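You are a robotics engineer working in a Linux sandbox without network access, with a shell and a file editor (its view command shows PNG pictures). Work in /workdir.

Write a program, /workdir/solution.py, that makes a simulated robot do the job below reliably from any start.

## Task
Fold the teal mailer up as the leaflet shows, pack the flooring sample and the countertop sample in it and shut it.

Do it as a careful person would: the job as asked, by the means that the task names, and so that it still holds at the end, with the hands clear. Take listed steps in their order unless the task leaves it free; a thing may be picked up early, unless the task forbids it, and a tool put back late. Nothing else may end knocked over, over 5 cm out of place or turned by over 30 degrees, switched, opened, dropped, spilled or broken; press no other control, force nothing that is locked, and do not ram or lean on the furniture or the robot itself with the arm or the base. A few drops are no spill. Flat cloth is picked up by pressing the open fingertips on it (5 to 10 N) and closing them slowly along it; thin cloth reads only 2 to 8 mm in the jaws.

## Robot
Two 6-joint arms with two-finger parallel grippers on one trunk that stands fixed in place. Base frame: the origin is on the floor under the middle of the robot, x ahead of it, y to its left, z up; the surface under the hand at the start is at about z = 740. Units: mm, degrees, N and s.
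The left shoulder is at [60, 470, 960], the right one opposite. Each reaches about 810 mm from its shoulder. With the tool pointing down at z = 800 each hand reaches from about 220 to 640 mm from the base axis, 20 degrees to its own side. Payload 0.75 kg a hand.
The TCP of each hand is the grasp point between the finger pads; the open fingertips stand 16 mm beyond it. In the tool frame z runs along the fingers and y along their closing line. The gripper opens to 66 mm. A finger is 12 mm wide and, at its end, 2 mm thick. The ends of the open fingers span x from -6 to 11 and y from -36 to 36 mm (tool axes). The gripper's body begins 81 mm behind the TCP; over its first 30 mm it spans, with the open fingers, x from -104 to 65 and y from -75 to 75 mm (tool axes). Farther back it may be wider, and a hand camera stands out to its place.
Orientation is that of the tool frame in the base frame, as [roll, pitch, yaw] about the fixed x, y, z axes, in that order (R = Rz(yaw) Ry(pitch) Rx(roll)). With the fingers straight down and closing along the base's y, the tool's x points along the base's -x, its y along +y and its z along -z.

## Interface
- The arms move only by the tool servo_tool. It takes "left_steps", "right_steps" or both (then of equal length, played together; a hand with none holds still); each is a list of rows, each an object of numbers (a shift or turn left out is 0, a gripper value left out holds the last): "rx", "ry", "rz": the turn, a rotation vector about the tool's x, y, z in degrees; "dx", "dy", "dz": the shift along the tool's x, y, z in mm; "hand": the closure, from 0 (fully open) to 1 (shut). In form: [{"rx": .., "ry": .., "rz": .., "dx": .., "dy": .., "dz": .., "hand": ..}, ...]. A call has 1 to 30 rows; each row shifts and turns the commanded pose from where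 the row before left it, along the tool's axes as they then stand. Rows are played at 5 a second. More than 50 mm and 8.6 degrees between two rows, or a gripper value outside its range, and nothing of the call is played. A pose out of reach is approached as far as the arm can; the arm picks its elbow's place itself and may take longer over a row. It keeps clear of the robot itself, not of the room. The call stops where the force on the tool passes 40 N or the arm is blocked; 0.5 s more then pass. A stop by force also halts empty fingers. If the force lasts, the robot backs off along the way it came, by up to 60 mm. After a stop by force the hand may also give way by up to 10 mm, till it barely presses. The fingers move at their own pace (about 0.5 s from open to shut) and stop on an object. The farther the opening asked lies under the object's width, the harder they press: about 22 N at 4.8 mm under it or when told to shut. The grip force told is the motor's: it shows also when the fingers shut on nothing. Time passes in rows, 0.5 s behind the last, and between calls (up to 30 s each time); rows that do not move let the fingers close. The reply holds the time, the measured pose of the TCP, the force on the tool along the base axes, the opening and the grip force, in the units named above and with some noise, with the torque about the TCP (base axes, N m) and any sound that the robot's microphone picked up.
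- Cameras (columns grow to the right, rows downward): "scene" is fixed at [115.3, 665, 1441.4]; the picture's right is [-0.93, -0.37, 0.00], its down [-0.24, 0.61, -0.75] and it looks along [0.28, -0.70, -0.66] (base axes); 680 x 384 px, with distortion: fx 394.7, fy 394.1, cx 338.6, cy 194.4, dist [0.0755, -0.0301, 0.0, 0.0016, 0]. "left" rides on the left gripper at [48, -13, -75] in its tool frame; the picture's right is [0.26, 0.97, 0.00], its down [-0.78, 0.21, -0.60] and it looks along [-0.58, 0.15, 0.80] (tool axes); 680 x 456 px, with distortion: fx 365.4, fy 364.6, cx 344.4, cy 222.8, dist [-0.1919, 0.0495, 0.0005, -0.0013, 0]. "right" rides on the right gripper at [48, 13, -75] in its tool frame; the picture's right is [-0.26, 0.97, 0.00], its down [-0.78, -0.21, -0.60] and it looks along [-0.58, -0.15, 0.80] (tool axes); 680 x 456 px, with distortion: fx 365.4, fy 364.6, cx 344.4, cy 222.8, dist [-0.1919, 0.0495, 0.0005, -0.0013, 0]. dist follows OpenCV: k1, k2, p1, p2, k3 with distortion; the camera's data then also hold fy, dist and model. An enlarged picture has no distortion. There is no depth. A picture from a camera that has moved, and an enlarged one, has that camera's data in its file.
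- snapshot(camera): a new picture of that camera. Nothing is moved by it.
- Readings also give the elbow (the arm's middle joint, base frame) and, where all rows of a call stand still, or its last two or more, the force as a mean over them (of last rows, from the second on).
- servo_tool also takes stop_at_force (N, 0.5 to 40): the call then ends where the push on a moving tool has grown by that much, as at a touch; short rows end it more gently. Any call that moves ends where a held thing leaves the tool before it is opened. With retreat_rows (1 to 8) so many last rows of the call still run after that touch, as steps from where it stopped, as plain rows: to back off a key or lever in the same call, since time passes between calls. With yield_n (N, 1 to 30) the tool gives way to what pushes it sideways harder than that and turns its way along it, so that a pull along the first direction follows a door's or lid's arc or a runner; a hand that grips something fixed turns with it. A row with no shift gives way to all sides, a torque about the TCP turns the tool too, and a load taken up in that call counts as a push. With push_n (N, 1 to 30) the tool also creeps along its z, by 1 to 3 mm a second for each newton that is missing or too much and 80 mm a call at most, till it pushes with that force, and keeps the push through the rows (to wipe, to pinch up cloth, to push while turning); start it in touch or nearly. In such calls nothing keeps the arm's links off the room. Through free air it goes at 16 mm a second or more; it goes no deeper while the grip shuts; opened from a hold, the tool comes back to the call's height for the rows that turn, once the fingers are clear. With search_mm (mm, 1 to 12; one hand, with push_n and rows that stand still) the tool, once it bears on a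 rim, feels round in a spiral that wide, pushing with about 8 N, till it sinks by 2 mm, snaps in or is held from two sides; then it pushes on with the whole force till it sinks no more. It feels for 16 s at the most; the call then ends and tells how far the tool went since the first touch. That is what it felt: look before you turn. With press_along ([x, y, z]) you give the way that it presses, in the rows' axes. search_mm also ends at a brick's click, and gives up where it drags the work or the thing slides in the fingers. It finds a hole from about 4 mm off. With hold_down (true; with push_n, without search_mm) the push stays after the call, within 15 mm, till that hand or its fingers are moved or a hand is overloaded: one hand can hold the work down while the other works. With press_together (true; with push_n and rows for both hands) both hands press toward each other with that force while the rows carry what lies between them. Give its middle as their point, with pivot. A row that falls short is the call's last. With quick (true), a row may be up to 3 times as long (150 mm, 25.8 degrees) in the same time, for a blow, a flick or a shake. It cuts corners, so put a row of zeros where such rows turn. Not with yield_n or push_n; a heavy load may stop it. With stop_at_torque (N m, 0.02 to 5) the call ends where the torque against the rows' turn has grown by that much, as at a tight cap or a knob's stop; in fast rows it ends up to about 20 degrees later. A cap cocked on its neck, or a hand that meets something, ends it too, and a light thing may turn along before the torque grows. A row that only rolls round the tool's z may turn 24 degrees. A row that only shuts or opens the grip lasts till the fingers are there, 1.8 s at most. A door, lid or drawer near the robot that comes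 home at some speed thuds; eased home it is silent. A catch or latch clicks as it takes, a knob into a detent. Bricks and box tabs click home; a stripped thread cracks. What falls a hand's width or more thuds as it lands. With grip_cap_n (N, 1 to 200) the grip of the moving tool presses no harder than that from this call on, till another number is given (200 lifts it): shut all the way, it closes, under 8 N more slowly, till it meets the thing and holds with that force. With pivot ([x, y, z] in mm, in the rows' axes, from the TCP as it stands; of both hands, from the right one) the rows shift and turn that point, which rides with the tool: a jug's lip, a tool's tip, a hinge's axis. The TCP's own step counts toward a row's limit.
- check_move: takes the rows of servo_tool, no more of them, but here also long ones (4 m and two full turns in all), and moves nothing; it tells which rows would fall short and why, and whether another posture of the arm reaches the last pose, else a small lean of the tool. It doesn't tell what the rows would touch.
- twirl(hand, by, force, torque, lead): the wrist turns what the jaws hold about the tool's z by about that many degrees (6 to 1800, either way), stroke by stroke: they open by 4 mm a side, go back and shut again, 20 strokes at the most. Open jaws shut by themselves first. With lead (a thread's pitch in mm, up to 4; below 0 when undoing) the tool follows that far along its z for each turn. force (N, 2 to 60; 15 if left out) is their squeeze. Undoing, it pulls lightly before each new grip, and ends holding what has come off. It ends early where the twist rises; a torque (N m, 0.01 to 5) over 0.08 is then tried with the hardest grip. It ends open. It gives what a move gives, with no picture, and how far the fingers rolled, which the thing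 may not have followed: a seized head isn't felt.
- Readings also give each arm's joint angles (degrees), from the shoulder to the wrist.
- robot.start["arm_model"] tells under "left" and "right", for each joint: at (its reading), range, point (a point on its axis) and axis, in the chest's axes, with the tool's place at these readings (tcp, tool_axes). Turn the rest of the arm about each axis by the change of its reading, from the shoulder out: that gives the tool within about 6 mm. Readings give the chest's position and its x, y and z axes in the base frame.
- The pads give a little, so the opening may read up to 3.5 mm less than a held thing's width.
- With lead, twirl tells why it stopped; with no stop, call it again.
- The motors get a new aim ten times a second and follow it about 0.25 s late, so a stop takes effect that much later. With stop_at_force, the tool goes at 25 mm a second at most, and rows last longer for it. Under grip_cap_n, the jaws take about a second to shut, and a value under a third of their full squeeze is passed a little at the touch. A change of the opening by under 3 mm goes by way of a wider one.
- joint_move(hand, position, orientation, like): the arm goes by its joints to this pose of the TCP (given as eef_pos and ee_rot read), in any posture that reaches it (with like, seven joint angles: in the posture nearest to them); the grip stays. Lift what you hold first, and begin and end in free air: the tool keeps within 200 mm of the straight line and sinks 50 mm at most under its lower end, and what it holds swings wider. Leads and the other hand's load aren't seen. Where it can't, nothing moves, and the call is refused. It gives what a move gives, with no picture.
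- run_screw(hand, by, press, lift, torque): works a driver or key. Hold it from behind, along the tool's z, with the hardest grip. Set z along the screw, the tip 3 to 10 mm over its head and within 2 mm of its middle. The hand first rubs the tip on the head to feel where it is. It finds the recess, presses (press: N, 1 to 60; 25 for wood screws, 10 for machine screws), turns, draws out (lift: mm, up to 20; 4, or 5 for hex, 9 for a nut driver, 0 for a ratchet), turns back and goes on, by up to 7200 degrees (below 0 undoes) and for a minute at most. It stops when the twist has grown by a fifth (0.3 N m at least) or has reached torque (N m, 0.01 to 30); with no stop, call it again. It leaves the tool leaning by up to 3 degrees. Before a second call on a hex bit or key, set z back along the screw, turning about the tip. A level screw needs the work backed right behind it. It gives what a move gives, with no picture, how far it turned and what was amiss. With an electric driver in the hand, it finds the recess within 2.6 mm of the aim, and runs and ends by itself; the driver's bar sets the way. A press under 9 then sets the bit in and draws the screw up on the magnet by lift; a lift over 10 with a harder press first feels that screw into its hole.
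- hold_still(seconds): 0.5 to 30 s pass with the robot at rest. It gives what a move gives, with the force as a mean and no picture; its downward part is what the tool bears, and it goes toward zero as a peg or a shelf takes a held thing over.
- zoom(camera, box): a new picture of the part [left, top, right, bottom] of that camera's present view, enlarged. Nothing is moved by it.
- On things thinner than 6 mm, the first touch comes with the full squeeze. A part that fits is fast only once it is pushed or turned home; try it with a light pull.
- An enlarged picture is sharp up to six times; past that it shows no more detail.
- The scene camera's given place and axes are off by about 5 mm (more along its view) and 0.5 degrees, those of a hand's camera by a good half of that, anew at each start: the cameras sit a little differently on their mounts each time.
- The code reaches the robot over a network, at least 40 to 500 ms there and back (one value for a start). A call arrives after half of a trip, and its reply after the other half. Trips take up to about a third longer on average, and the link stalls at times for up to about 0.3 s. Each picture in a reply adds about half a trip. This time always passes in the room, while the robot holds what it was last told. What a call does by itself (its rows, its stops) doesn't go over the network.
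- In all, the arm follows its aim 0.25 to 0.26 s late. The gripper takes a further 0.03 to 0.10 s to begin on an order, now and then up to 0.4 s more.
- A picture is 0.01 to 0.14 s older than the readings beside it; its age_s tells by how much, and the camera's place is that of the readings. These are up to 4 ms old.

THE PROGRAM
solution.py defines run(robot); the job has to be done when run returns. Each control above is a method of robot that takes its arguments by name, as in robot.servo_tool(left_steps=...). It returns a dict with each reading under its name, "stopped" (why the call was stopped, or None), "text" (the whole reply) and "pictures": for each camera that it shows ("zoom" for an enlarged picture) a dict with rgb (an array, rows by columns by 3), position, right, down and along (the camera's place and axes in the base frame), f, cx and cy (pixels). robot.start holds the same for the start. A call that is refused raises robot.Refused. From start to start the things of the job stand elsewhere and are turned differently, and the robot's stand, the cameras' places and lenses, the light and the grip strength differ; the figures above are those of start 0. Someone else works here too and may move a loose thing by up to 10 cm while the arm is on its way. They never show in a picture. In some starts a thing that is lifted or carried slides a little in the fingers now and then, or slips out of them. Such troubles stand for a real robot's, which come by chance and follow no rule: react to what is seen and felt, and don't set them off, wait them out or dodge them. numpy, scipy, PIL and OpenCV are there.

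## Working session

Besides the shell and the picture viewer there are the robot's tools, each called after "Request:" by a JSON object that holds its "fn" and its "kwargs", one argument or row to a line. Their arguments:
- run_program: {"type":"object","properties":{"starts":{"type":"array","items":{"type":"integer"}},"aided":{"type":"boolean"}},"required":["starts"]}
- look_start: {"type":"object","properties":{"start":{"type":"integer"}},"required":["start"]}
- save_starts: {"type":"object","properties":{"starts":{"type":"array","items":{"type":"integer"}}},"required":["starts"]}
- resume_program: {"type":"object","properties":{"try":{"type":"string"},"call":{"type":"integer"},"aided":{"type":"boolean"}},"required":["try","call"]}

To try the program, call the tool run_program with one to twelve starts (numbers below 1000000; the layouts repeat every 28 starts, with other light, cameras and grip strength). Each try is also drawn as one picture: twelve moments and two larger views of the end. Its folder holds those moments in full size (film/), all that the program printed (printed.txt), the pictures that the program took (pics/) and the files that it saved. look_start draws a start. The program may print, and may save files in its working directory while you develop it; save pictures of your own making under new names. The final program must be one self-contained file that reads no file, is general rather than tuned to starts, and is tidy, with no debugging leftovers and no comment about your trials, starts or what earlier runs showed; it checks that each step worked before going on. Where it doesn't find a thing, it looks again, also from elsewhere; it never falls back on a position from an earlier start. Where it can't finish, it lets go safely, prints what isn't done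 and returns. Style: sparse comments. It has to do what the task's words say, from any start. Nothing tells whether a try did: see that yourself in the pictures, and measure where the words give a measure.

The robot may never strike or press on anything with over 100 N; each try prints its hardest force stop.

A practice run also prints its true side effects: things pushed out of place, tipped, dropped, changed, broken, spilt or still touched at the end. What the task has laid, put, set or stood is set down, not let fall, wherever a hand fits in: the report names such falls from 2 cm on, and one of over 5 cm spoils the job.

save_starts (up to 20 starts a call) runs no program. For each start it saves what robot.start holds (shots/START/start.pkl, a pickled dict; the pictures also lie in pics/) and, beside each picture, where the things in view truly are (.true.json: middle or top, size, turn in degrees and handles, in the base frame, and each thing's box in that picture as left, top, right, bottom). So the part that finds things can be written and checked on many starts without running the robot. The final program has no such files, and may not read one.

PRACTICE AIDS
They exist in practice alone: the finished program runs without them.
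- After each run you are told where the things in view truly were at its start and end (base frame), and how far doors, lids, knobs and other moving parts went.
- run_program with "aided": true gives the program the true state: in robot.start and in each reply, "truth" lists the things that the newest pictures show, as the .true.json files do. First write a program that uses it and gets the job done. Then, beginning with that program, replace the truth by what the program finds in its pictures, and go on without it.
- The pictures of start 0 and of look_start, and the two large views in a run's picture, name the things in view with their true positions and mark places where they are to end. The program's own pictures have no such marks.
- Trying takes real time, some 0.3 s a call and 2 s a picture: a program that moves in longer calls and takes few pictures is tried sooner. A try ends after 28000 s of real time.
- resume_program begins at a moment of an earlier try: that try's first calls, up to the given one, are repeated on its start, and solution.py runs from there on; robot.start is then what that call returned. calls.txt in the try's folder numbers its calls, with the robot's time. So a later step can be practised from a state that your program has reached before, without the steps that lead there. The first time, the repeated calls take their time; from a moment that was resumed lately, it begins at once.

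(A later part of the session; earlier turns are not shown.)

Request:
{"fn": "run_program", "kwargs": {
  "starts": [0,1,2,4,10,17,22,25],
  "aided": true
}}

```text
start 0: the program ran to its end; ended at 1108 s after 648 calls; force stops 8, the hardest at 40 N; side effects: none; picture: runs/080_start0/film.png
truly, at the start (base frame, mm): teal mailer middle [348.0, -41.0, 741.0], turned -113.0 degrees; flooring sample middle [344.0, -343.0, 748.0], turned 141.0 degrees; teal mailer inside top [351.0, -43.0, 743.0], turned -113.0 degrees; countertop sample middle [401.0, 323.0, 748.0], turned -73.0 degrees; teal mailer left front ear middle [313.0, 99.0, 741.0], turned to -0.0 degrees (shut 90.0, open 0.0); teal mailer left outer wall middle [398.0, 74.0, 741.0], turned to -0.0 degrees (shut 90.0, open 0.0); teal mailer left wall top middle [412.0, 107.0, 741.0], turned to 0.0 degrees (shut 90.0, open 0.0); teal mailer right lid wing middle [468.0, -209.0, 741.0], turned to 0.0 degrees (shut 90.0, open 0.0); teal mailer left inner wall middle [426.0, 140.0, 741.0], turned to 0.0 degrees (shut 90.0, open 0.0); teal mailer right back ear middle [382.0, -182.0, 741.0], turned to 0.0 degrees (shut 90.0, open 0.0); teal mailer front wall middle [266.0, -6.0, 741.0], turned to 0.0 degrees (shut 90.0, open 0.0); teal mailer left back ear middle [474.0, 29.0, 741.0], turned to 0.0 degrees (shut 90.0, open 0.0); teal mailer right outer wall middle [298.0, -157.0, 741.0], turned to -0.0 degrees (shut 90.0, open 0.0); teal mailer lid middle [510.0, -112.0, 741.0], turned to -0.0 degrees (shut 90.0, open 0.0); teal mailer back wall middle [430.0, -77.0, 741.0], turned to -0.0 degrees (shut 90.0, open 0.0); teal mailer tuck flap middle [586.0, -145.0, 741.0], turned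 to -0.0 degrees (shut 90.0, open 0.0)
truly, at the end (base frame, mm): teal mailer middle [326.0, 21.0, 742.0], turned -58.0 degrees; flooring sample middle [344.0, -343.0, 748.0], turned 141.0 degrees; teal mailer inside top [329.0, 23.0, 743.0], turned -58.0 degrees; countertop sample middle [404.0, 305.0, 748.0], turned 0.0 degrees; teal mailer left back ear middle [352.0, 143.0, 767.0], turned to 91.2 degrees (shut 90.0, open 0.0); teal mailer left lid wing middle [419.0, 205.0, 742.0], turned to 0.4 degrees (shut 90.0, open 0.0); teal mailer right front ear middle [333.0, -110.0, 772.0], turned to -1.0 degrees (shut 90.0, open 0.0); teal mailer left inner wall middle [221.0, 188.0, 742.0], turned to -0.1 degrees (shut 90.0, open 0.0); teal mailer left wall top middle [240.0, 158.0, 742.0], turned to -0.0 degrees (shut 90.0, open 0.0); teal mailer left outer wall middle [259.0, 128.0, 742.0], turned to 0.0 degrees (shut 90.0, open 0.0); teal mailer right inner wall middle [430.0, -146.0, 742.0], turned to -0.1 degrees (shut 90.0, open 0.0); teal mailer right wall top middle [411.0, -116.0, 742.0], turned to -0.1 degrees (shut 90.0, open 0.0); teal mailer left front ear middle [211.0, 85.0, 772.0], turned to -1.1 degrees (shut 90.0, open 0.0); teal mailer right outer wall middle [392.0, -86.0, 742.0], turned to 0.1 degrees (shut 90.0, open 0.0); teal mailer back wall middle [401.0, 69.0, 741.0], turned to 0.0 degrees (shut 90.0, open 0.0); model bed middle [260.0, 465.0, 753.0], turned -90.0 degrees
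truly, parts that move: teal mailer left front ear turns from 90 (shut) to 0 (open) degrees: -0 at the start, -11.5 to 0.5 on the way, -1.1 at the end; teal mailer left outer wall turns from 90 (shut) to 0 (open) degrees: -0 at the start, -0 to 0.8 on the way, 0 at the end; teal mailer left wall top turns from 90 (shut) to 0 (open) degrees: 0 at the start, 0 to 0.5 on the way, -0 at the end; teal mailer right lid wing turns from 90 (shut) to 0 (open) degrees: 0 at the start, 0 to 0.2 on the way, 0.2 at the end; teal mailer left inner wall turns from 90 (shut) to 0 (open) degrees: 0 at the start, -0.1 to 0 on the way, -0.1 at the end; teal mailer right back ear turns from 90 (shut) to 0 (open) degrees: 0 at the start, 0 to 172 on the way, 101.7 at the end; teal mailer front wall turns from 90 (shut) to 0 (open) degrees: 0 at the start, 0 to 140 on the way, 79 at the end; teal mailer left back ear turns from 90 (shut) to 0 (open) degrees: 0 at the start, 0 to 172 on the way, 91.2 at the end
FAILED front wall could not fold the front wall
real 1031 t 1104

start 1: the program ran to its end; ended at 1348 s after 738 calls; force stops 0; side effects: none; picture: runs/080_start1/film.png
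truly, at the start (base frame, mm): teal mailer middle [296.0, 4.0, 741.0], turned -89.0 degrees; flooring sample middle [421.0, -326.0, 748.0], turned 71.0 degrees; teal mailer inside top [300.0, 4.0, 743.0], turned -89.0 degrees; countertop sample middle [317.0, 360.0, 748.0], turned 180.0 degrees; teal mailer left back ear middle [383.0, 120.0, 741.0], turned to 0.0 degrees (shut 90.0, open 0.0); teal mailer left wall top middle [295.0, 166.0, 741.0], turned to 0.0 degrees (shut 90.0, open 0.0); teal mailer left lid wing middle [472.0, 111.0, 741.0], turned to 0.0 degrees (shut 90.0, open 0.0); teal mailer left outer wall middle [295.0, 130.0, 741.0], turned to -0.0 degrees (shut 90.0, open 0.0); teal mailer left inner wall middle [295.0, 201.0, 741.0], turned to 0.0 degrees (shut 90.0, open 0.0); teal mailer back wall middle [386.0, 5.0, 741.0], turned to -0.0 degrees (shut 90.0, open 0.0); teal mailer right outer wall middle [297.0, -122.0, 741.0], turned to -0.0 degrees (shut 90.0, open 0.0); teal mailer right wall top middle [298.0, -158.0, 741.0], turned to 0.0 degrees (shut 90.0, open 0.0); teal mailer right back ear middle [385.0, -110.0, 741.0], turned to 0.0 degrees (shut 90.0, open 0.0); teal mailer lid middle [473.0, 5.0, 741.0], turned to -0.0 degrees (shut 90.0, open 0.0); teal mailer right inner wall middle [298.0, -193.0, 741.0], turned to 0.0 degrees (shut 90.0, open 0.0); teal mailer right front ear middle [210.0, -112.0, 741.0], turned to -0.0 degrees (shut 90.0, open 0.0)
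truly, at the end (base frame, mm): teal mailer middle [333.0, -5.0, 741.0], turned -89.0 degrees; teal mailer inside top [337.0, -5.0, 743.0], turned -89.0 degrees; countertop sample middle [340.0, -2.0, 767.0], turned -89.0 degrees; teal mailer left lid wing middle [404.0, 102.0, 860.0], turned to 0.1 degrees (shut 90.0, open 0.0); teal mailer right lid wing middle [407.0, -110.0, 860.0], turned to 0.3 degrees (shut 90.0, open 0.0); teal mailer left wall top middle [331.0, 85.0, 807.0], turned to 90.2 degrees (shut 90.0, open 0.0); teal mailer right wall top middle [334.0, -95.0, 807.0], turned to 90.1 degrees (shut 90.0, open 0.0); teal mailer left outer wall middle [331.0, 88.0, 774.0], turned to 89.6 degrees (shut 90.0, open 0.0); teal mailer right outer wall middle [334.0, -99.0, 774.0], turned to 89.6 degrees (shut 90.0, open 0.0); teal mailer left front ear middle [300.0, 85.0, 773.0], turned to 89.5 degrees (shut 90.0, open 0.0); teal mailer left inner wall middle [332.0, 81.0, 775.0], turned to 89.2 degrees (shut 90.0, open 0.0); teal mailer left back ear middle [366.0, 85.0, 775.0], turned to 89.7 degrees (shut 90.0, open 0.0); teal mailer right front ear middle [302.0, -96.0, 773.0], turned to 89.6 degrees (shut 90.0, open 0.0); teal mailer right inner wall middle [334.0, -91.0, 775.0], turned to 89.2 degrees (shut 90.0, open 0.0); teal mailer right back ear middle [368.0, -95.0, 775.0], turned to 89.7 degrees (shut 90.0, open 0.0); teal mailer tuck flap middle [392.0, -4.0, 931.0], turned to 64.3 degrees (shut 90.0, open 0.0)
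truly, parts that move: teal mailer left back ear turns from 90 (shut) to 0 (open) degrees: 0 at the start, 0 to 172 on the way, 89.7 at the end; teal mailer left wall top turns from 90 (shut) to 0 (open) degrees: 0 at the start, -0.2 to 93.5 on the way, 90.2 at the end; teal mailer left lid wing turns from 90 (shut) to 0 (open) degrees: 0 at the start, 0 to 0.2 on the way, 0.1 at the end; teal mailer left outer wall turns from 90 (shut) to 0 (open) degrees: -0 at the start, -0.1 to 90.7 on the way, 89.6 at the end; teal mailer left inner wall turns from 90 (shut) to 0 (open) degrees: 0 at the start, -0.1 to 110.2 on the way, 89.2 at the end; teal mailer back wall turns from 90 (shut) to 0 (open) degrees: -0 at the start, -0.3 to 92.1 on the way, 84.1 at the end; teal mailer right outer wall turns from 90 (shut) to 0 (open) degrees: -0 at the start, -0.1 to 90.7 on the way, 89.6 at the end; teal mailer right wall top turns from 90 (shut) to 0 (open) degrees: 0 at the start, -0.3 to 94.7 on the way, 90.1 at the end
FAILED tuck flap could not fold the tuck flap
real 1356 t 1345

start 2: the program ran to its end; ended at 1412 s after 739 calls; force stops 0; side effects: none; picture: runs/080_start2/film.png
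truly, at the start (base frame, mm): teal mailer middle [341.0, -97.0, 741.0], turned -91.0 degrees; flooring sample middle [419.0, -410.0, 748.0], turned 38.0 degrees; teal mailer inside top [345.0, -97.0, 743.0], turned -91.0 degrees; countertop sample middle [379.0, 246.0, 748.0], turned -151.0 degrees; teal mailer left inner wall middle [343.0, 100.0, 741.0], turned to 0.0 degrees (shut 90.0, open 0.0); teal mailer left wall top middle [342.0, 65.0, 741.0], turned to 0.0 degrees (shut 90.0, open 0.0); teal mailer left outer wall middle [342.0, 29.0, 741.0], turned to -0.0 degrees (shut 90.0, open 0.0); teal mailer left back ear middle [430.0, 17.0, 741.0], turned to 0.0 degrees (shut 90.0, open 0.0); teal mailer left lid wing middle [518.0, 7.0, 741.0], turned to 0.0 degrees (shut 90.0, open 0.0); teal mailer right wall top middle [339.0, -259.0, 741.0], turned to 0.0 degrees (shut 90.0, open 0.0); teal mailer right outer wall middle [339.0, -223.0, 741.0], turned to -0.0 degrees (shut 90.0, open 0.0); teal mailer right inner wall middle [339.0, -294.0, 741.0], turned to 0.0 degrees (shut 90.0, open 0.0); teal mailer back wall middle [430.0, -98.0, 741.0], turned to -0.0 degrees (shut 90.0, open 0.0); teal mailer front wall middle [252.0, -96.0, 741.0], turned to 0.0 degrees (shut 90.0, open 0.0); teal mailer right back ear middle [427.0, -213.0, 741.0], turned to 0.0 degrees (shut 90.0, open 0.0); teal mailer right front ear middle [252.0, -211.0, 741.0], turned to -0.0 degrees (shut 90.0, open 0.0)
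truly, at the end (base frame, mm): teal mailer middle [308.0, -4.0, 741.0], turned -88.0 degrees; teal mailer right lid wing middle [320.0, -108.0, 821.0], turned to -20.4 degrees (shut 90.0, open 0.0); teal mailer right wall top middle [310.0, -94.0, 806.0], turned to 92.5 degrees (shut 90.0, open 0.0); teal mailer left wall top middle [305.0, 86.0, 806.0], turned to 90.9 degrees (shut 90.0, open 0.0); teal mailer right outer wall middle [311.0, -97.0, 774.0], turned to 89.5 degrees (shut 90.0, open 0.0); teal mailer right back ear middle [345.0, -93.0, 775.0], turned to 89.5 degrees (shut 90.0, open 0.0); teal mailer left outer wall middle [305.0, 90.0, 774.0], turned to 89.6 degrees (shut 90.0, open 0.0); teal mailer left back ear middle [340.0, 87.0, 775.0], turned to 89.5 degrees (shut 90.0, open 0.0); teal mailer left lid wing middle [311.0, 74.0, 790.0], turned to 100.3 degrees (shut 90.0, open 0.0); teal mailer left inner wall middle [306.0, 82.0, 774.0], turned to 88.5 degrees (shut 90.0, open 0.0); teal mailer left front ear middle [274.0, 85.0, 773.0], turned to 89.5 degrees (shut 90.0, open 0.0); model bed middle [260.0, 415.0, 753.0], turned -90.0 degrees; model steps middle [345.0, 435.0, 748.0], turned -90.0 degrees; teal mailer lid middle [316.0, -4.0, 813.0], turned to 88.2 degrees (shut 90.0, open 0.0); teal mailer tuck flap middle [258.0, -5.0, 791.0], turned to 89.9 degrees (shut 90.0, open 0.0); model sofa middle [255.0, 490.0, 752.0], turned -90.0 degrees
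truly, parts that move: teal mailer left inner wall turns from 90 (shut) to 0 (open) degrees: 0 at the start, 0 to 110.2 on the way, 88.5 at the end; teal mailer left wall top turns from 90 (shut) to 0 (open) degrees: 0 at the start, -0.3 to 94.8 on the way, 90.9 at the end; teal mailer left outer wall turns from 90 (shut) to 0 (open) degrees: -0 at the start, -0.2 to 90.8 on the way, 89.6 at the end; teal mailer left back ear turns from 90 (shut) to 0 (open) degrees: 0 at the start, 0 to 172 on the way, 89.5 at the end; teal mailer left lid wing turns from 90 (shut) to 0 (open) degrees: 0 at the start, 0 to 172 on the way, 100.3 at the end; teal mailer right wall top turns from 90 (shut) to 0 (open) degrees: 0 at the start, -0.3 to 97.9 on the way, 92.5 at the end; teal mailer right outer wall turns from 90 (shut) to 0 (open) degrees: -0 at the start, -0.2 to 90.7 on the way, 89.5 at the end; teal mailer right inner wall turns from 90 (shut) to 0 (open) degrees: 0 at the start, -0.1 to 109.5 on the way, 86.8 at the end
real 1410 t 1412

start 4: the program ran to its end; ended at 1679 s after 810 calls; force stops 0; side effects: none; picture: runs/080_start4/film.png
truly, at the start (base frame, mm): teal mailer middle [339.0, 38.0, 741.0], turned -89.0 degrees; flooring sample middle [428.0, -337.0, 748.0], turned 99.0 degrees; teal mailer inside top [343.0, 38.0, 743.0], turned -89.0 degrees; countertop sample middle [332.0, 350.0, 748.0], turned 54.0 degrees; teal mailer left back ear middle [425.0, 155.0, 741.0], turned to 0.0 degrees (shut 90.0, open 0.0); teal mailer left wall top middle [337.0, 200.0, 741.0], turned to 0.0 degrees (shut 90.0, open 0.0); teal mailer left inner wall middle [336.0, 235.0, 741.0], turned to 0.0 degrees (shut 90.0, open 0.0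); teal mailer left outer wall middle [337.0, 164.0, 741.0], turned to -0.0 degrees (shut 90.0, open 0.0); teal mailer left lid wing middle [514.0, 147.0, 741.0], turned to 0.0 degrees (shut 90.0, open 0.0); teal mailer right wall top middle [341.0, -124.0, 741.0], turned to 0.0 degrees (shut 90.0, open 0.0); teal mailer back wall middle [428.0, 40.0, 741.0], turned to -0.0 degrees (shut 90.0, open 0.0); teal mailer right outer wall middle [341.0, -88.0, 741.0], turned to -0.0 degrees (shut 90.0, open 0.0); teal mailer right inner wall middle [342.0, -159.0, 741.0], turned to 0.0 degrees (shut 90.0, open 0.0); teal mailer left front ear middle [250.0, 152.0, 741.0], turned to -0.0 degrees (shut 90.0, open 0.0); teal mailer lid middle [515.0, 41.0, 741.0], turned to -0.0 degrees (shut 90.0, open 0.0); teal mailer right front ear middle [253.0, -78.0, 741.0], turned to -0.0 degrees (shut 90.0, open 0.0)
truly, at the end (base frame, mm): teal mailer middle [326.0, 1.0, 741.0], turned -80.0 degrees; countertop sample middle [325.0, 6.0, 767.0], turned 101.0 degrees; teal mailer left wall top middle [310.0, 90.0, 807.0], turned to 89.6 degrees (shut 90.0, open 0.0); teal mailer right wall top middle [342.0, -88.0, 807.0], turned to 87.3 degrees (shut 90.0, open 0.0); teal mailer left lid wing middle [317.0, 78.0, 820.0], turned to 100.3 degrees (shut 90.0, open 0.0); teal mailer right lid wing middle [345.0, -75.0, 820.0], turned to 100.2 degrees (shut 90.0, open 0.0); teal mailer left back ear middle [344.0, 96.0, 775.0], turned to 89.7 degrees (shut 90.0, open 0.0); teal mailer right outer wall middle [343.0, -91.0, 774.0], turned to 89.6 degrees (shut 90.0, open 0.0); teal mailer left outer wall middle [309.0, 93.0, 774.0], turned to 89.6 degrees (shut 90.0, open 0.0); teal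 mailer left inner wall middle [310.0, 86.0, 775.0], turned to 89.7 degrees (shut 90.0, open 0.0); teal mailer right back ear middle [376.0, -81.0, 775.0], turned to 89.7 degrees (shut 90.0, open 0.0); teal mailer tuck flap middle [273.0, -9.0, 875.0], turned to 30.8 degrees (shut 90.0, open 0.0); teal mailer lid middle [345.0, 4.0, 839.0], turned to 59.2 degrees (shut 90.0, open 0.0); teal mailer front wall middle [271.0, -9.0, 774.0], turned to 90.6 degrees (shut 90.0, open 0.0); teal mailer back wall middle [385.0, 12.0, 774.0], turned to 84.0 degrees (shut 90.0, open 0.0); model bed middle [260.0, 515.0, 753.0], turned -90.0 degrees
truly, parts that move: teal mailer left back ear turns from 90 (shut) to 0 (open) degrees: 0 at the start, 0 to 172 on the way, 89.7 at the end; teal mailer left wall top turns from 90 (shut) to 0 (open) degrees: 0 at the start, -0.3 to 91.3 on the way, 89.6 at the end; teal mailer left inner wall turns from 90 (shut) to 0 (open) degrees: 0 at the start, -0.1 to 109.7 on the way, 89.7 at the end; teal mailer left outer wall turns from 90 (shut) to 0 (open) degrees: -0 at the start, -0.1 to 90.9 on the way, 89.6 at the end; teal mailer left lid wing turns from 90 (shut) to 0 (open) degrees: 0 at the start, 0 to 172 on the way, 100.3 at the end; teal mailer right wall top turns from 90 (shut) to 0 (open) degrees: 0 at the start, -0.4 to 96.9 on the way, 87.3 at the end; teal mailer back wall turns from 90 (shut) to 0 (open) degrees: -0 at the start, -0.2 to 92.4 on the way, 84 at the end; teal mailer right outer wall turns from 90 (shut) to 0 (open) degrees: -0 at the start, -0.2 to 90.7 on the way, 89.6 at the end
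FAILED shutting the lid could not shut the lid
real 1639 t 1678

start 10: the program ran to its end; ended at 1426 s after 744 calls; force stops 2, the hardest at 40 N; side effects: mailer left back ear is still touched; picture: runs/080_start10/film.png
truly, at the start (base frame, mm): teal mailer middle [366.0, -87.0, 741.0], turned -110.0 degrees; flooring sample middle [309.0, -405.0, 748.0], turned 111.0 degrees; teal mailer inside top [370.0, -89.0, 743.0], turned -110.0 degrees; countertop sample middle [348.0, 295.0, 748.0], turned 149.0 degrees; teal mailer left front ear middle [322.0, 50.0, 741.0], turned to -0.0 degrees (shut 90.0, open 0.0); teal mailer left wall top middle [420.0, 65.0, 741.0], turned to 0.0 degrees (shut 90.0, open 0.0); teal mailer left outer wall middle [408.0, 31.0, 741.0], turned to -0.0 degrees (shut 90.0, open 0.0); teal mailer left inner wall middle [432.0, 98.0, 741.0], turned to 0.0 degrees (shut 90.0, open 0.0); teal mailer front wall middle [283.0, -58.0, 741.0], turned to 0.0 degrees (shut 90.0, open 0.0); teal mailer left back ear middle [487.0, -8.0, 741.0], turned to 0.0 degrees (shut 90.0, open 0.0); teal mailer back wall middle [450.0, -117.0, 741.0], turned to -0.0 degrees (shut 90.0, open 0.0); teal mailer right back ear middle [410.0, -225.0, 741.0], turned to 0.0 degrees (shut 90.0, open 0.0); teal mailer right inner wall middle [300.0, -273.0, 741.0], turned to 0.0 degrees (shut 90.0, open 0.0); teal mailer right wall top middle [312.0, -240.0, 741.0], turned to 0.0 degrees (shut 90.0, open 0.0); teal mailer left lid wing middle [568.0, -47.0, 741.0], turned to 0.0 degrees (shut 90.0, open 0.0); teal mailer right lid wing middle [497.0, -246.0, 741.0], turned to 0.0 degrees (shut 90.0, open 0.0)
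truly, at the end (base frame, mm): teal mailer middle [329.0, 15.0, 742.0], turned -65.0 degrees; flooring sample middle [309.0, -405.0, 748.0], turned 111.0 degrees; teal mailer inside top [332.0, 16.0, 743.0], turned -65.0 degrees; countertop sample middle [353.0, 311.0, 748.0], turned 179.0 degrees; teal mailer left back ear middle [321.0, 115.0, 775.0], turned to 80.0 degrees (shut 90.0, open 0.0); teal mailer left front ear middle [265.0, 80.0, 772.0], turned to 99.6 degrees (shut 90.0, open 0.0); teal mailer left outer wall middle [276.0, 129.0, 742.0], turned to 0.7 degrees (shut 90.0, open 0.0); teal mailer left wall top middle [261.0, 162.0, 742.0], turned to 0.1 degrees (shut 90.0, open 0.0); teal mailer left lid wing middle [372.0, 151.0, 850.0], turned to 0.2 degrees (shut 90.0, open 0.0); teal mailer left inner wall middle [247.0, 193.0, 748.0], turned to 9.9 degrees (shut 90.0, open 0.0); teal mailer back wall middle [383.0, 39.0, 774.0], turned to 84.4 degrees (shut 90.0, open 0.0); teal mailer right inner wall middle [373.0, -82.0, 807.0], turned to 79.7 degrees (shut 90.0, open 0.0); teal mailer front wall middle [278.0, -9.0, 774.0], turned to 91.3 degrees (shut 90.0, open 0.0); teal mailer right wall top middle [385.0, -110.0, 794.0], turned to 34.0 degrees (shut 90.0, open 0.0); teal mailer right front ear middle [338.0, -80.0, 772.0], turned to 89.6 degrees (shut 90.0, open 0.0); teal mailer lid middle [416.0, 55.0, 850.0], turned to -31.8 degrees (shut 90.0, open 0.0)
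truly, parts that move: teal mailer left front ear turns from 90 (shut) to 0 (open) degrees: -0 at the start, -78 to 172 on the way, 99.6 at the end; teal mailer left wall top turns from 90 (shut) to 0 (open) degrees: 0 at the start, -0.2 to 4.4 on the way, 0.1 at the end; teal mailer left outer wall turns from 90 (shut) to 0 (open) degrees: -0 at the start, -0.2 to 2.1 on the way, 0.7 at the end; teal mailer left inner wall turns from 90 (shut) to 0 (open) degrees: 0 at the start, 0 to 29 on the way, 9.9 at the end; teal mailer front wall turns from 90 (shut) to 0 (open) degrees: 0 at the start, 0 to 161 on the way, 91.3 at the end; teal mailer left back ear turns from 90 (shut) to 0 (open) degrees: 0 at the start, 0 to 172 on the way, 80 at the end; teal mailer back wall turns from 90 (shut) to 0 (open) degrees: -0 at the start, -0.6 to 92.1 on the way, 84.4 at the end; teal mailer right back ear turns from 90 (shut) to 0 (open) degrees: 0 at the start, 0 to 172 on the way, 89.4 at the end
FAILED right side wall could not lock the right side wall
real 1392 t 1426

start 17: the program ran to its end; ended at 1594 s after 646 calls; force stops 0; side effects: mailer left back ear is still touched; picture: runs/080_start17/film.png
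truly, at the start (base frame, mm): teal mailer middle [357.0, -156.0, 741.0], turned -59.0 degrees; flooring sample middle [280.0, -412.0, 748.0], turned 41.0 degrees; teal mailer inside top [360.0, -154.0, 743.0], turned -59.0 degrees; countertop sample middle [367.0, 248.0, 748.0], turned -45.0 degrees; teal mailer right front ear middle [341.0, -300.0, 741.0], turned to -0.0 degrees (shut 90.0, open 0.0); teal mailer right wall top middle [441.0, -295.0, 741.0], turned to 0.0 degrees (shut 90.0, open 0.0); teal mailer right outer wall middle [422.0, -264.0, 741.0], turned to -0.0 degrees (shut 90.0, open 0.0); teal mailer right inner wall middle [459.0, -325.0, 741.0], turned to 0.0 degrees (shut 90.0, open 0.0); teal mailer front wall middle [281.0, -202.0, 741.0], turned to 0.0 degrees (shut 90.0, open 0.0); teal mailer right back ear middle [491.0, -209.0, 741.0], turned to 0.0 degrees (shut 90.0, open 0.0); teal mailer left wall top middle [273.0, -18.0, 741.0], turned to 0.0 degrees (shut 90.0, open 0.0); teal mailer left inner wall middle [254.0, 12.0, 741.0], turned to 0.0 degrees (shut 90.0, open 0.0); teal mailer left outer wall middle [291.0, -49.0, 741.0], turned to -0.0 degrees (shut 90.0, open 0.0); teal mailer left back ear middle [372.0, -13.0, 741.0], turned to 0.0 degrees (shut 90.0, open 0.0); teal mailer back wall middle [433.0, -110.0, 741.0], turned to -0.0 degrees (shut 90.0, open 0.0); teal mailer left front ear middle [222.0, -104.0, 741.0], turned to -0.0 degrees (shut 90.0, open 0.0)
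truly, at the end (base frame, mm): teal mailer middle [319.0, 21.0, 742.0], turned -69.0 degrees; flooring sample middle [280.0, -412.0, 748.0], turned 41.0 degrees; teal mailer inside top [322.0, 22.0, 743.0], turned -69.0 degrees; countertop sample middle [366.0, 307.0, 748.0], turned 0.0 degrees; teal mailer left back ear middle [318.0, 119.0, 775.0], turned to 85.1 degrees (shut 90.0, open 0.0); teal mailer left front ear middle [258.0, 89.0, 773.0], turned to 100.1 degrees (shut 90.0, open 0.0); teal mailer left outer wall middle [274.0, 139.0, 742.0], turned to 0.8 degrees (shut 90.0, open 0.0); teal mailer left wall top middle [262.0, 172.0, 742.0], turned to -0.1 degrees (shut 90.0, open 0.0); teal mailer left lid wing middle [370.0, 153.0, 851.0], turned to 0.1 degrees (shut 90.0, open 0.0); teal mailer right inner wall middle [356.0, -78.0, 812.0], turned to 73.8 degrees (shut 90.0, open 0.0); teal mailer back wall middle [374.0, 42.0, 774.0], turned to 85.3 degrees (shut 90.0, open 0.0); teal mailer left inner wall middle [250.0, 205.0, 749.0], turned to 11.2 degrees (shut 90.0, open 0.0); teal mailer right wall top middle [366.0, -105.0, 796.0], turned to 30.5 degrees (shut 90.0, open 0.0); teal mailer front wall middle [265.0, 1.0, 774.0], turned to 88.3 degrees (shut 90.0, open 0.0); teal mailer right front ear middle [320.0, -75.0, 773.0], turned to 90.0 degrees (shut 90.0, open 0.0); teal mailer lid middle [407.0, 54.0, 851.0], turned to -31.8 degrees (shut 90.0, open 0.0)
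truly, parts that move: teal mailer right front ear turns from 90 (shut) to 0 (open) degrees: -0 at the start, -35.6 to 172 on the way, 90 at the end; teal mailer right wall top turns from 90 (shut) to 0 (open) degrees: 0 at the start, -0.2 to 76 on the way, 30.5 at the end; teal mailer right outer wall turns from 90 (shut) to 0 (open) degrees: -0 at the start, -0.2 to 90.7 on the way, 90.4 at the end; teal mailer right inner wall turns from 90 (shut) to 0 (open) degrees: 0 at the start, -0.1 to 125.4 on the way, 73.8 at the end; teal mailer front wall turns from 90 (shut) to 0 (open) degrees: 0 at the start, 0 to 148.8 on the way, 88.3 at the end; teal mailer right back ear turns from 90 (shut) to 0 (open) degrees: 0 at the start, 0 to 172 on the way, 90 at the end; teal mailer left wall top turns from 90 (shut) to 0 (open) degrees: 0 at the start, -0.2 to 2.4 on the way, -0.1 at the end; teal mailer left inner wall turns from 90 (shut) to 0 (open) degrees: 0 at the start, -0.1 to 30.4 on the way, 11.2 at the end
FAILED right side wall could not lock the right side wall
real 1452 t 1592

start 22: the program ran to its end; ended at 1594 s after 765 calls; force stops 0; side effects: none; picture: runs/080_start22/film.png
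truly, at the start (base frame, mm): teal mailer middle [387.0, -100.0, 741.0], turned -127.0 degrees; flooring sample middle [377.0, -360.0, 748.0], turned -101.0 degrees; teal mailer inside top [390.0, -102.0, 743.0], turned -127.0 degrees; countertop sample middle [365.0, 251.0, 748.0], turned 93.0 degrees; teal mailer left front ear middle [386.0, 45.0, 741.0], turned to -0.0 degrees (shut 90.0, open 0.0); teal mailer front wall middle [316.0, -47.0, 741.0], turned to 0.0 degrees (shut 90.0, open 0.0); teal mailer left outer wall middle [463.0, 1.0, 741.0], turned to -0.0 degrees (shut 90.0, open 0.0); teal mailer right back ear middle [389.0, -244.0, 741.0], turned to 0.0 degrees (shut 90.0, open 0.0); teal mailer left wall top middle [484.0, 30.0, 741.0], turned to 0.0 degrees (shut 90.0, open 0.0); teal mailer left inner wall middle [505.0, 58.0, 741.0], turned to 0.0 degrees (shut 90.0, open 0.0); teal mailer right outer wall middle [312.0, -201.0, 741.0], turned to -0.0 degrees (shut 90.0, open 0.0); teal mailer right wall top middle [290.0, -229.0, 741.0], turned to 0.0 degrees (shut 90.0, open 0.0); teal mailer right lid wing middle [465.0, -291.0, 741.0], turned to 0.0 degrees (shut 90.0, open 0.0); teal mailer right inner wall middle [269.0, -258.0, 741.0], turned to 0.0 degrees (shut 90.0, open 0.0); teal mailer back wall middle [459.0, -153.0, 741.0], turned to -0.0 degrees (shut 90.0, open 0.0); teal mailer left back ear middle [526.0, -60.0, 741.0], turned to 0.0 degrees (shut 90.0, open 0.0)
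truly, at the end (base frame, mm): teal mailer middle [341.0, 1.0, 741.0], turned -89.0 degrees; teal mailer left wall top middle [340.0, 91.0, 807.0], turned to 89.4 degrees (shut 90.0, open 0.0); teal mailer right wall top middle [342.0, -90.0, 807.0], turned to 89.2 degrees (shut 90.0, open 0.0); teal mailer left outer wall middle [340.0, 94.0, 774.0], turned to 89.6 degrees (shut 90.0, open 0.0); teal mailer right outer wall middle [342.0, -93.0, 774.0], turned to 89.6 degrees (shut 90.0, open 0.0); teal mailer left front ear middle [308.0, 90.0, 773.0], turned to 89.5 degrees (shut 90.0, open 0.0); teal mailer right front ear middle [310.0, -90.0, 773.0], turned to 89.5 degrees (shut 90.0, open 0.0); teal mailer left inner wall middle [340.0, 87.0, 775.0], turned to 90.0 degrees (shut 90.0, open 0.0); teal mailer right inner wall middle [342.0, -86.0, 775.0], turned to 90.2 degrees (shut 90.0, open 0.0); teal mailer left back ear middle [375.0, 91.0, 775.0], turned to 89.5 degrees (shut 90.0, open 0.0); teal mailer left lid wing middle [349.0, 78.0, 780.0], turned to 100.7 degrees (shut 90.0, open 0.0); teal mailer right back ear middle [377.0, -89.0, 775.0], turned to 89.5 degrees (shut 90.0, open 0.0); teal mailer right lid wing middle [351.0, -77.0, 780.0], turned to 100.4 degrees (shut 90.0, open 0.0); model bed middle [260.0, 415.0, 753.0], turned -90.0 degrees; model steps middle [345.0, 435.0, 748.0], turned -90.0 degrees; teal mailer lid middle [350.0, 1.0, 804.0], turned to 98.3 degrees (shut 90.0, open 0.0)
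truly, parts that move: teal mailer left front ear turns from 90 (shut) to 0 (open) degrees: -0 at the start, -35 to 172 on the way, 89.5 at the end; teal mailer front wall turns from 90 (shut) to 0 (open) degrees: 0 at the start, 0 to 148.7 on the way, 88.8 at the end; teal mailer left outer wall turns from 90 (shut) to 0 (open) degrees: -0 at the start, -0.2 to 90.8 on the way, 89.6 at the end; teal mailer right back ear turns from 90 (shut) to 0 (open) degrees: 0 at the start, 0 to 172 on the way, 89.5 at the end; teal mailer left wall top turns from 90 (shut) to 0 (open) degrees: 0 at the start, -0.3 to 92.7 on the way, 89.4 at the end; teal mailer left inner wall turns from 90 (shut) to 0 (open) degrees: 0 at the start, -0.1 to 109.5 on the way, 90 at the end; teal mailer right outer wall turns from 90 (shut) to 0 (open) degrees: -0 at the start, -0.2 to 90.7 on the way, 89.6 at the end; teal mailer right wall top turns from 90 (shut) to 0 (open) degrees: 0 at the start, -0.3 to 98.1 on the way, 89.2 at the end
real 1485 t 1593

start 25: the program ran to its end; ended at 1418 s after 749 calls; force stops 2, the hardest at 60 N; side effects: none; picture: runs/080_start25/film.png
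truly, at the start (base frame, mm): teal mailer middle [277.0, 22.0, 741.0], turned -91.0 degrees; flooring sample middle [361.0, -307.0, 748.0], turned 111.0 degrees; teal mailer inside top [281.0, 22.0, 743.0], turned -91.0 degrees; countertop sample middle [229.0, 374.0, 748.0], turned 131.0 degrees; teal mailer left back ear middle [367.0, 136.0, 741.0], turned to 0.0 degrees (shut 90.0, open 0.0); teal mailer left wall top middle [280.0, 184.0, 741.0], turned to 0.0 degrees (shut 90.0, open 0.0); teal mailer left inner wall middle [281.0, 219.0, 741.0], turned to 0.0 degrees (shut 90.0, open 0.0); teal mailer left outer wall middle [279.0, 148.0, 741.0], turned to -0.0 degrees (shut 90.0, open 0.0); teal mailer left lid wing middle [456.0, 125.0, 741.0], turned to 0.0 degrees (shut 90.0, open 0.0); teal mailer right back ear middle [363.0, -94.0, 741.0], turned to 0.0 degrees (shut 90.0, open 0.0); teal mailer right wall top middle [274.0, -140.0, 741.0], turned to 0.0 degrees (shut 90.0, open 0.0); teal mailer right outer wall middle [275.0, -104.0, 741.0], turned to -0.0 degrees (shut 90.0, open 0.0); teal mailer right inner wall middle [274.0, -175.0, 741.0], turned to 0.0 degrees (shut 90.0, open 0.0); teal mailer right lid wing middle [452.0, -87.0, 741.0], turned to 0.0 degrees (shut 90.0, open 0.0); teal mailer back wall middle [366.0, 21.0, 741.0], turned to -0.0 degrees (shut 90.0, open 0.0); teal mailer left front ear middle [191.0, 139.0, 741.0], turned to -0.0 degrees (shut 90.0, open 0.0)
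truly, at the end (base frame, mm): teal mailer middle [315.0, -6.0, 741.0], turned -91.0 degrees; countertop sample middle [217.0, 322.0, 748.0], turned 132.0 degrees; teal mailer left wall top middle [316.0, 85.0, 807.0], turned to 83.7 degrees (shut 90.0, open 0.0); teal mailer right wall top middle [314.0, -96.0, 807.0], turned to 88.7 degrees (shut 90.0, open 0.0); teal mailer left outer wall middle [316.0, 88.0, 774.0], turned to 89.6 degrees (shut 90.0, open 0.0); teal mailer right outer wall middle [314.0, -99.0, 774.0], turned to 89.6 degrees (shut 90.0, open 0.0); teal mailer left back ear middle [351.0, 84.0, 775.0], turned to 89.8 degrees (shut 90.0, open 0.0); teal mailer left inner wall middle [316.0, 81.0, 775.0], turned to 95.6 degrees (shut 90.0, open 0.0); teal mailer right back ear middle [349.0, -96.0, 775.0], turned to 89.6 degrees (shut 90.0, open 0.0); teal mailer left front ear middle [284.0, 85.0, 773.0], turned to 89.8 degrees (shut 90.0, open 0.0); teal mailer right inner wall middle [314.0, -92.0, 775.0], turned to 90.7 degrees (shut 90.0, open 0.0); teal mailer left lid wing middle [325.0, 72.0, 780.0], turned to 100.4 degrees (shut 90.0, open 0.0); teal mailer right front ear middle [282.0, -95.0, 773.0], turned to 89.5 degrees (shut 90.0, open 0.0); teal mailer right lid wing middle [323.0, -84.0, 780.0], turned to 99.7 degrees (shut 90.0, open 0.0); teal mailer lid middle [323.0, -6.0, 804.0], turned to 98.6 degrees (shut 90.0, open 0.0); teal mailer tuck flap middle [265.0, -5.0, 773.0], turned to 80.3 degrees (shut 90.0, open 0.0)
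truly, parts that move: teal mailer left back ear turns from 90 (shut) to 0 (open) degrees: 0 at the start, 0 to 172 on the way, 89.8 at the end; teal mailer left wall top turns from 90 (shut) to 0 (open) degrees: 0 at the start, -0.3 to 91.9 on the way, 83.7 at the end; teal mailer left inner wall turns from 90 (shut) to 0 (open) degrees: 0 at the start, 0 to 109.6 on the way, 95.6 at the end; teal mailer left outer wall turns from 90 (shut) to 0 (open) degrees: -0 at the start, -0.2 to 90.8 on the way, 89.6 at the end; teal mailer left lid wing turns from 90 (shut) to 0 (open) degrees: 0 at the start, 0 to 172 on the way, 100.4 at the end; teal mailer right back ear turns from 90 (shut) to 0 (open) degrees: 0 at the start, 0 to 172 on the way, 89.6 at the end; teal mailer right wall top turns from 90 (shut) to 0 (open) degrees: 0 at the start, -0.2 to 97.9 on the way, 88.7 at the end; teal mailer right outer wall turns from 90 (shut) to 0 (open) degrees: -0 at the start, -0.1 to 90.7 on the way, 89.6 at the end
real 1422 t 1417
```

```bash
cd /workdir; python3 dev/lg.py '080_*' s | cut -c1-170 | grep -v 'find_sample'
```

```text
== 080_start0
1 t0 M?  -> [0 finding the mailer]
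53 t95 M348,-41,741/-113/0  -> [1 making room]
   64 count e_room>grasp 400,322,107 true 401,323,-73 1 0.00
84 t170 M348,-41,741/-113/0  -> [2 right back ear]
168 t295 M320,2,742/-93/0 Rbe=103 -> [3 left back ear]
230 t394 M322,-6,742/-95/0 Lbe=103 -> [4 front wall]
   274 !! the flap slipped off the finger fold_front>pry
   327 !! the flap slipped off the finger fold_front>pry
   411 fold_front>fold  stopped in row 15 (left hand): the force on the tool passed 
   413 !! an arm was stopped: stopped in row 15 (left hand): the force on the tool passed its limit  fold_front>fold>halt>sync
   453 fold_front>fold>skim  stopped in row 1 (right hand): the force on the tool passed 
   455 !! an arm was stopped: stopped in row 1 (right hand): the force on the tool passed its limit  fold_front>fold>skim>halt>sync
   478 fold_front>fold>skim  stopped in row 1 (right hand): the force on the tool passed 
   480 !! an arm was stopped: stopped in row 1 (right hand): the force on the tool passed its limit  fold_front>fold>skim>halt>sync
   518 fold_front>fold>skim  stopped in row 1 (right hand): the force on the tool passed 
   520 !! an arm was stopped: stopped in row 1 (right hand): the force on the tool passed its limit  fold_front>fold>skim>halt>sync
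   543 fold_front>fold>skim  stopped in row 1 (right hand): the force on the tool passed 
   545 !! an arm was stopped: stopped in row 1 (right hand): the force on the tool passed its limit  fold_front>fold>skim>halt>sync
   585 fold_front>fold>skim  stopped in row 1 (right hand): the force on the tool passed 
   587 !! an arm was stopped: stopped in row 1 (right hand): the force on the tool passed its limit  fold_front>fold>skim>halt>sync
   610 fold_front>fold>skim  stopped in row 1 (right hand): the force on the tool passed 
   612 !! an arm was stopped: stopped in row 1 (right hand): the force on the tool passed its limit  fold_front>fold>skim>halt>sync
   635 fold_front>fold>skim  stopped in row 1 (right hand): the force on the tool passed 
   637 !! an arm was stopped: stopped in row 1 (right hand): the force on the tool passed its limit  fold_front>fold>skim>halt>sync
   648 !! could not fold the front wall fold_front>stands>look
== 080_start1
1 t0 M?  -> [0 finding the mailer]
53 t81 M296,4,741/-89/0  -> [1 making room]
   60 floor e_room>grasp 418,-317,70 true 421,-326,71 1 0.00
82 t148 M296,4,741/-89/0  -> [2 right back ear]
142 t230 M298,9,742/-88/0 Rbe=103 -> [3 left back ear]
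204 t316 M302,8,742/-90/0 Lbe=103 -> [4 front wall]
   250 !! the flap slipped off the finger fold_front>pry
337 t526 M347,12,742/-51/0 f=89 Rfe=-20 Lfe=-20 Lbe=92 -> [5 right front ear]
372 t598 M317,-12,742/-89/0 Rfe=101 -> [6 left front ear]
390 t640 M318,-13,742/-90/0 Lfe=101 -> [7 prying the right side flap]
424 t685 M318,-11,742/-90/0 Ri=12 -> [8 prying the left side flap]
455 t728 M318,-13,741/-90/0 Li=11 -> [9 back wall]
486 t783 M311,15,742/-74/0 b=92 Lbe=89 -> [10 leaning the lid back]
494 t806 M311,15,742/-74/0 l=-35 t=-2 -> [11 right side wall]
   520 fold_right_side>fold_side>roll_side click, click 
528 t901 M313,15,741/-73/0 f=91 b=87 Rfe=90 Rbe=90 Ro=90 Rr=93 Ri=86 -> [12 left side wall]
   572 fold_left_side>fold_side>roll_side click, click 
591 t1049 M340,-7,741/-89/0 b=85 l=-34 Rr=90 Ri=89 Lfe=90 Lo=90 Lr=90 Li=89 -> [13 packing the samples]
   593 floor pack>grasp 421,-305,-0 true 424,-315,0 1 0.00
   614 count pack>grasp 319,367,-1 true 317,360,180 1 0.00
634 t1122 M340,-7,741/-89/0  -> [14 tuck flap]
   701 !! the mailer was lost from sight fold_tuck>bend_tuck>still_there>look
   728 !! the mailer was lost from sight fold_tuck>bend_tuck>still_there>look
   738 !! could not fold the tuck flap fold_tuck>done>look_at_lid>look
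== 080_start10
1 t0 M?  -> [0 finding the mailer]
53 t81 M366,-87,741/-110/0  -> [1 making room]
   64 count e_room>grasp 346,293,149 true 348,295,149 1 0.00
84 t146 M366,-87,741/-110/0  -> [2 right back ear]
161 t250 M317,2,742/-92/0 Rbe=103 -> [3 left back ear]
229 t340 M319,-2,742/-93/0 Lbe=103 -> [4 front wall]
   301 fold_front>fold  stopped in row 17 (left hand): the force on the tool passed 
   303 !! an arm was stopped: stopped in row 17 (left hand): the force on the tool passed its limit  fold_front>fold>halt>sync
   343 fold_front>fold>skim  stopped in row 1 (right hand): the force on the tool passed 
   345 !! an arm was stopped: stopped in row 1 (right hand): the force on the tool passed its limit  fold_front>fold>skim>halt>sync
387 t595 M344,22,741/-52/0 f=96 Rfe=-44 Lfe=-44 Lbe=91 -> [5 right front ear]
422 t666 M317,0,742/-90/0 f=90 Rfe=101 -> [6 left front ear]
440 t708 M318,-3,742/-91/0 Lfe=101 -> [7 prying the right side flap]
506 t798 M320,8,742/-91/0 Ri=16 -> [8 prying the left side flap]
538 t842 M320,3,742/-91/0 Li=10 -> [9 back wall]
570 t896 M314,23,742/-76/0 b=92 Lbe=90 -> [10 leaning the lid back]
578 t919 M315,23,742/-75/0 l=-34 t=-2 -> [11 right side wall]
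   744 !! could not lock the right side wall old_right_side>fold_side>look_at_side>look
== 080_start17
1 t0 M?  -> [0 finding the mailer]
53 t106 M357,-156,741/-59/0  -> [1 making room]
   64 count e_room>grasp 362,250,315 true 367,248,-45 1 0.00
80 t180 M357,-156,741/-59/0  -> [2 right back ear]
150 t309 M307,8,741/-88/0 Rbe=103 -> [3 left back ear]
208 t418 M310,7,742/-89/0 Lbe=103 -> [4 front wall]
   251 !! the flap slipped off the finger fold_front>pry
332 t670 M346,18,742/-52/0 f=88 Rfe=-17 Lfe=-17 Lbe=92 -> [5 right front ear]
367 t756 M322,-4,742/-90/0 Rfe=101 -> [6 left front ear]
385 t805 M323,-4,742/-90/0 Lfe=101 -> [7 prying the right side flap]
416 t860 M323,-3,742/-90/0 Ri=10 -> [8 prying the left side flap]
447 t917 M322,-6,742/-90/0 Li=11 -> [9 back wall]
475 t983 M313,23,741/-75/0 b=92 Lbe=90 -> [10 leaning the lid back]
483 t1008 M313,23,741/-75/0 l=-35 t=-2 -> [11 right side wall]
   646 !! could not lock the right side wall old_right_side>fold_side>look_at_side>look
== 080_start2
1 t0 M?  -> [0 finding the mailer]
53 t83 M341,-97,741/-91/0  -> [1 making room]
   67 count e_room>grasp 377,247,30 true 379,246,-151 1 0.00
83 t149 M341,-97,741/-91/0  -> [2 right back ear]
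159 t250 M310,11,741/-88/0 Rbe=103 -> [3 left back ear]
216 t333 M314,8,742/-90/0 Lbe=103 -> [4 front wall]
291 t460 M349,20,742/-50/0 f=90 Rfe=-21 Lfe=-21 Lbe=92 -> [5 right front ear]
326 t530 M316,-4,742/-88/0 Rfe=101 -> [6 left front ear]
344 t573 M315,-6,742/-89/0 Lfe=101 -> [7 prying the right side flap]
375 t615 M315,-2,742/-89/0 Ri=10 -> [8 prying the left side flap]
405 t659 M315,-4,742/-89/0 Li=10 -> [9 back wall]
434 t712 M313,23,742/-75/0 b=92 Lbe=90 -> [10 leaning the lid back]
442 t735 M313,23,742/-75/0 l=-35 t=-2 -> [11 right side wall]
   468 fold_right_side>fold_side>roll_side click, click 
477 t829 M310,23,742/-77/0 b=90 Rfe=90 Rbe=90 Ro=90 Rr=94 Ri=86 -> [12 left side wall]
   520 fold_left_side>fold_side>roll_side click, click 
537 t973 M344,-3,741/-90/0 b=85 l=-34 Rr=93 Ri=87 Lfe=90 Lo=90 Lr=92 Li=87 -> [13 packing the samples]
   539 floor pack>grasp 421,-405,38 true 419,-410,38 1 0.00
   560 count pack>grasp 381,305,0 true 384,305,180 1 0.00
579 t1046 M344,-3,741/-90/0  -> [14 tuck flap]
654 t1223 M334,0,741/-88/0 l=-7 t=67 -> [15 right wing]
673 t1270 M323,-2,741/-91/0 f=91 b=91 l=-5 t=53 Rw=13 -> [16 left wing]
692 t1324 M321,-3,741/-91/0 f=90 b=85 l=-1 t=66 Lw=101 -> [17 shutting the lid]
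739 t1412 M308,-4,741/-88/0 l=88 t=90 Rw=-20 Lr=91 Li=88 -> [18 end]
== 080_start22
1 t0 M?  -> [0 finding the mailer]
53 t96 M387,-100,741/-127/0  -> [1 making room]
   64 count e_room>grasp 365,255,92 true 365,251,93 1 0.00
83 t171 M387,-100,741/-127/0  -> [2 right back ear]
167 t314 M311,4,742/-87/0 Rbe=103 -> [3 left back ear]
231 t419 M313,-2,742/-89/0 Lbe=103 -> [4 front wall]
   283 !! the flap slipped off the finger fold_front>pry
368 t663 M349,19,742/-50/0 f=88 Rfe=-16 Lfe=-16 Lbe=92 -> [5 right front ear]
403 t743 M320,-6,742/-89/0 Rfe=101 -> [6 left front ear]
421 t790 M320,-8,742/-91/0 Lfe=101 -> [7 prying the right side flap]
453 t841 M320,1,742/-91/0 Ri=10 -> [8 prying the left side flap]
483 t893 M320,-5,742/-90/0 Li=10 -> [9 back wall]
513 t955 M316,21,742/-75/0 f=90 b=92 Lbe=90 -> [10 leaning the lid back]
521 t980 M316,21,742/-74/0 l=-34 t=-2 -> [11 right side wall]
   550 fold_right_side>fold_side>roll_side click, click 
561 t1100 M315,23,741/-75/0 f=89 b=88 Rfe=90 Rbe=90 Ro=90 Rr=90 Ri=89 -> [12 left side wall]
   607 fold_left_side>fold_side>roll_side click, click 
628 t1279 M344,-1,741/-90/0 b=84 l=-33 Lfe=90 Lo=90 Lr=90 Li=90 -> [13 packing the samples]
   630 floor pack>grasp 373,-355,78 true 377,-360,-101 1 0.00
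   653 count pack>grasp 364,303,0 true 363,301,-179 1 0.00
671 t1365 M344,0,741/-90/0  -> [14 tuck flap]
696 t1425 M344,1,741/-89/0 l=-8 t=64 -> [15 right wing]
715 t1477 M343,1,741/-89/0 l=-8 Rw=101 -> [16 left wing]
734 t1528 M341,0,741/-89/0 Lw=101 -> [17 shutting the lid]
765 t1593 M341,1,741/-89/0 l=98 t=80 -> [18 end]
== 080_start25
1 t0 M?  -> [0 finding the mailer]
53 t88 M277,22,741/-91/0  -> [1 making room]
   63 floor e_room>grasp 361,-299,111 true 361,-307,111 1 0.00
100 t181 M277,22,741/-91/0  -> [2 right back ear]
174 t286 M306,-2,742/-90/0 Rbe=103 -> [3 left back ear]
242 t383 M307,-9,742/-92/0 Lbe=103 -> [4 front wall]
316 t515 M340,10,742/-51/0 f=89 Rfe=-19 Lfe=-19 Lbe=92 -> [5 right front ear]
350 t586 M317,-9,742/-89/0 Rfe=101 -> [6 left front ear]
368 t630 M314,-13,742/-90/0 Lfe=101 -> [7 prying the right side flap]
398 t674 M313,-12,742/-91/0 Ri=10 -> [8 prying the left side flap]
432 t722 M313,-19,742/-90/0 Li=10 -> [9 back wall]
464 t781 M306,17,742/-73/0 b=92 Lfe=102 Lbe=90 -> [10 leaning the lid back]
472 t804 M305,17,742/-73/0 l=-35 t=-2 -> [11 right side wall]
   479 fold_right_side>fold_side>lift_side  stopped in row 5 (right hand): the force on the tool passed 
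   481 !! an arm was stopped: stopped in row 5 (right hand): the force on the tool passed its limit  d_right_side>fold_side>lift_side>halt>sync
   509 fold_right_side>fold_side>roll_side click, click 
518 t921 M294,16,742/-79/0 b=86 l=-34 Rfe=90 Rbe=90 Ro=90 Rr=91 Ri=88 Lfe=100 Lbe=94 -> [12 left side wall]
   569 fold_left_side>fold_side>roll_side>settle click, click 
586 t1090 M340,-2,741/-90/0 b=84 Rr=89 Ri=90 Lfe=90 Lbe=90 Lo=90 Lr=84 Li=95 -> [13 packing the samples]
   588 floor pack>grasp 360,-306,0 true 360,-314,-180 1 0.00
   610 count pack>grasp 230,380,131 true 229,374,131 1 0.00
   615 pack>grasp>grip  stopped in row 1 (left hand): the force on the tool passed i
   617 !! an arm was stopped: stopped in row 1 (left hand): the force on the tool passed its limit a pack>grasp>grip>halt>sync
632 t1169 M340,-2,741/-90/0  -> [14 tuck flap]
657 t1225 M342,0,741/-90/0 l=-8 t=64 -> [15 right wing]
676 t1278 M341,2,741/-90/0 Rw=101 -> [16 left wing]
695 t1326 M336,1,741/-90/0 l=-10 Rw=100 Lw=101 -> [17 shutting the lid]
   710 !! the finger missed the wall shut>hold_rim>calm
749 t1417 M315,-6,741/-91/0 l=99 t=80 -> [18 end]
== 080_start4
1 t0 M?  -> [0 finding the mailer]
53 t92 M339,38,741/-89/0  -> [1 making room]
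64 t136 M339,38,741/-89/0  -> [2 right back ear]
147 t255 M309,5,742/-89/0 Rbe=103 -> [3 left back ear]
205 t348 M314,2,742/-91/0 Lbe=103 -> [4 front wall]
280 t487 M344,15,741/-51/0 f=90 Rfe=-22 Lfe=-22 Lbe=92 -> [5 right front ear]
314 t562 M316,-4,742/-90/0 Rfe=101 Lbe=91 -> [6 left front ear]
332 t607 M313,-5,742/-91/0 Lfe=101 -> [7 prying the right side flap]
362 t653 M313,1,742/-91/0 Ri=11 -> [8 prying the left side flap]
399 t707 M312,-4,742/-90/0 Li=12 -> [9 back wall]
431 t768 M309,21,741/-74/0 b=92 -> [10 leaning the lid back]
439 t792 M309,21,742/-74/0 l=-35 t=-2 Lbe=90 -> [11 right side wall]
   469 fold_right_side>fold_side>roll_side click, click 
478 t907 M311,20,742/-72/0 b=90 Rfe=90 Rbe=90 Ro=90 Rr=90 Ri=89 Lbe=87 -> [12 left side wall]
   525 fold_left_side>fold_side>roll_side click, click 
544 t1078 M344,2,741/-91/0 b=84 l=-34 Rr=88 Ri=92 Lfe=90 Lbe=90 Lo=90 Lr=89 Li=91 -> [13 packing the samples]
   546 floor pack>grasp 427,-333,99 true 428,-337,99 1 0.00
   567 count pack>grasp 330,350,55 true 332,350,54 1 0.00
587 t1158 M342,2,741/-91/0  -> [14 tuck flap]
612 t1216 M340,2,741/-91/0 l=-5 t=62 -> [15 right wing]
631 t1267 M339,3,741/-91/0 l=-9 Rw=101 -> [16 left wing]
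650 t1318 M336,3,741/-91/0 Lw=101 -> [17 shutting the lid]
   810 !! could not shut the lid shut>done>look_at_lid>look
```

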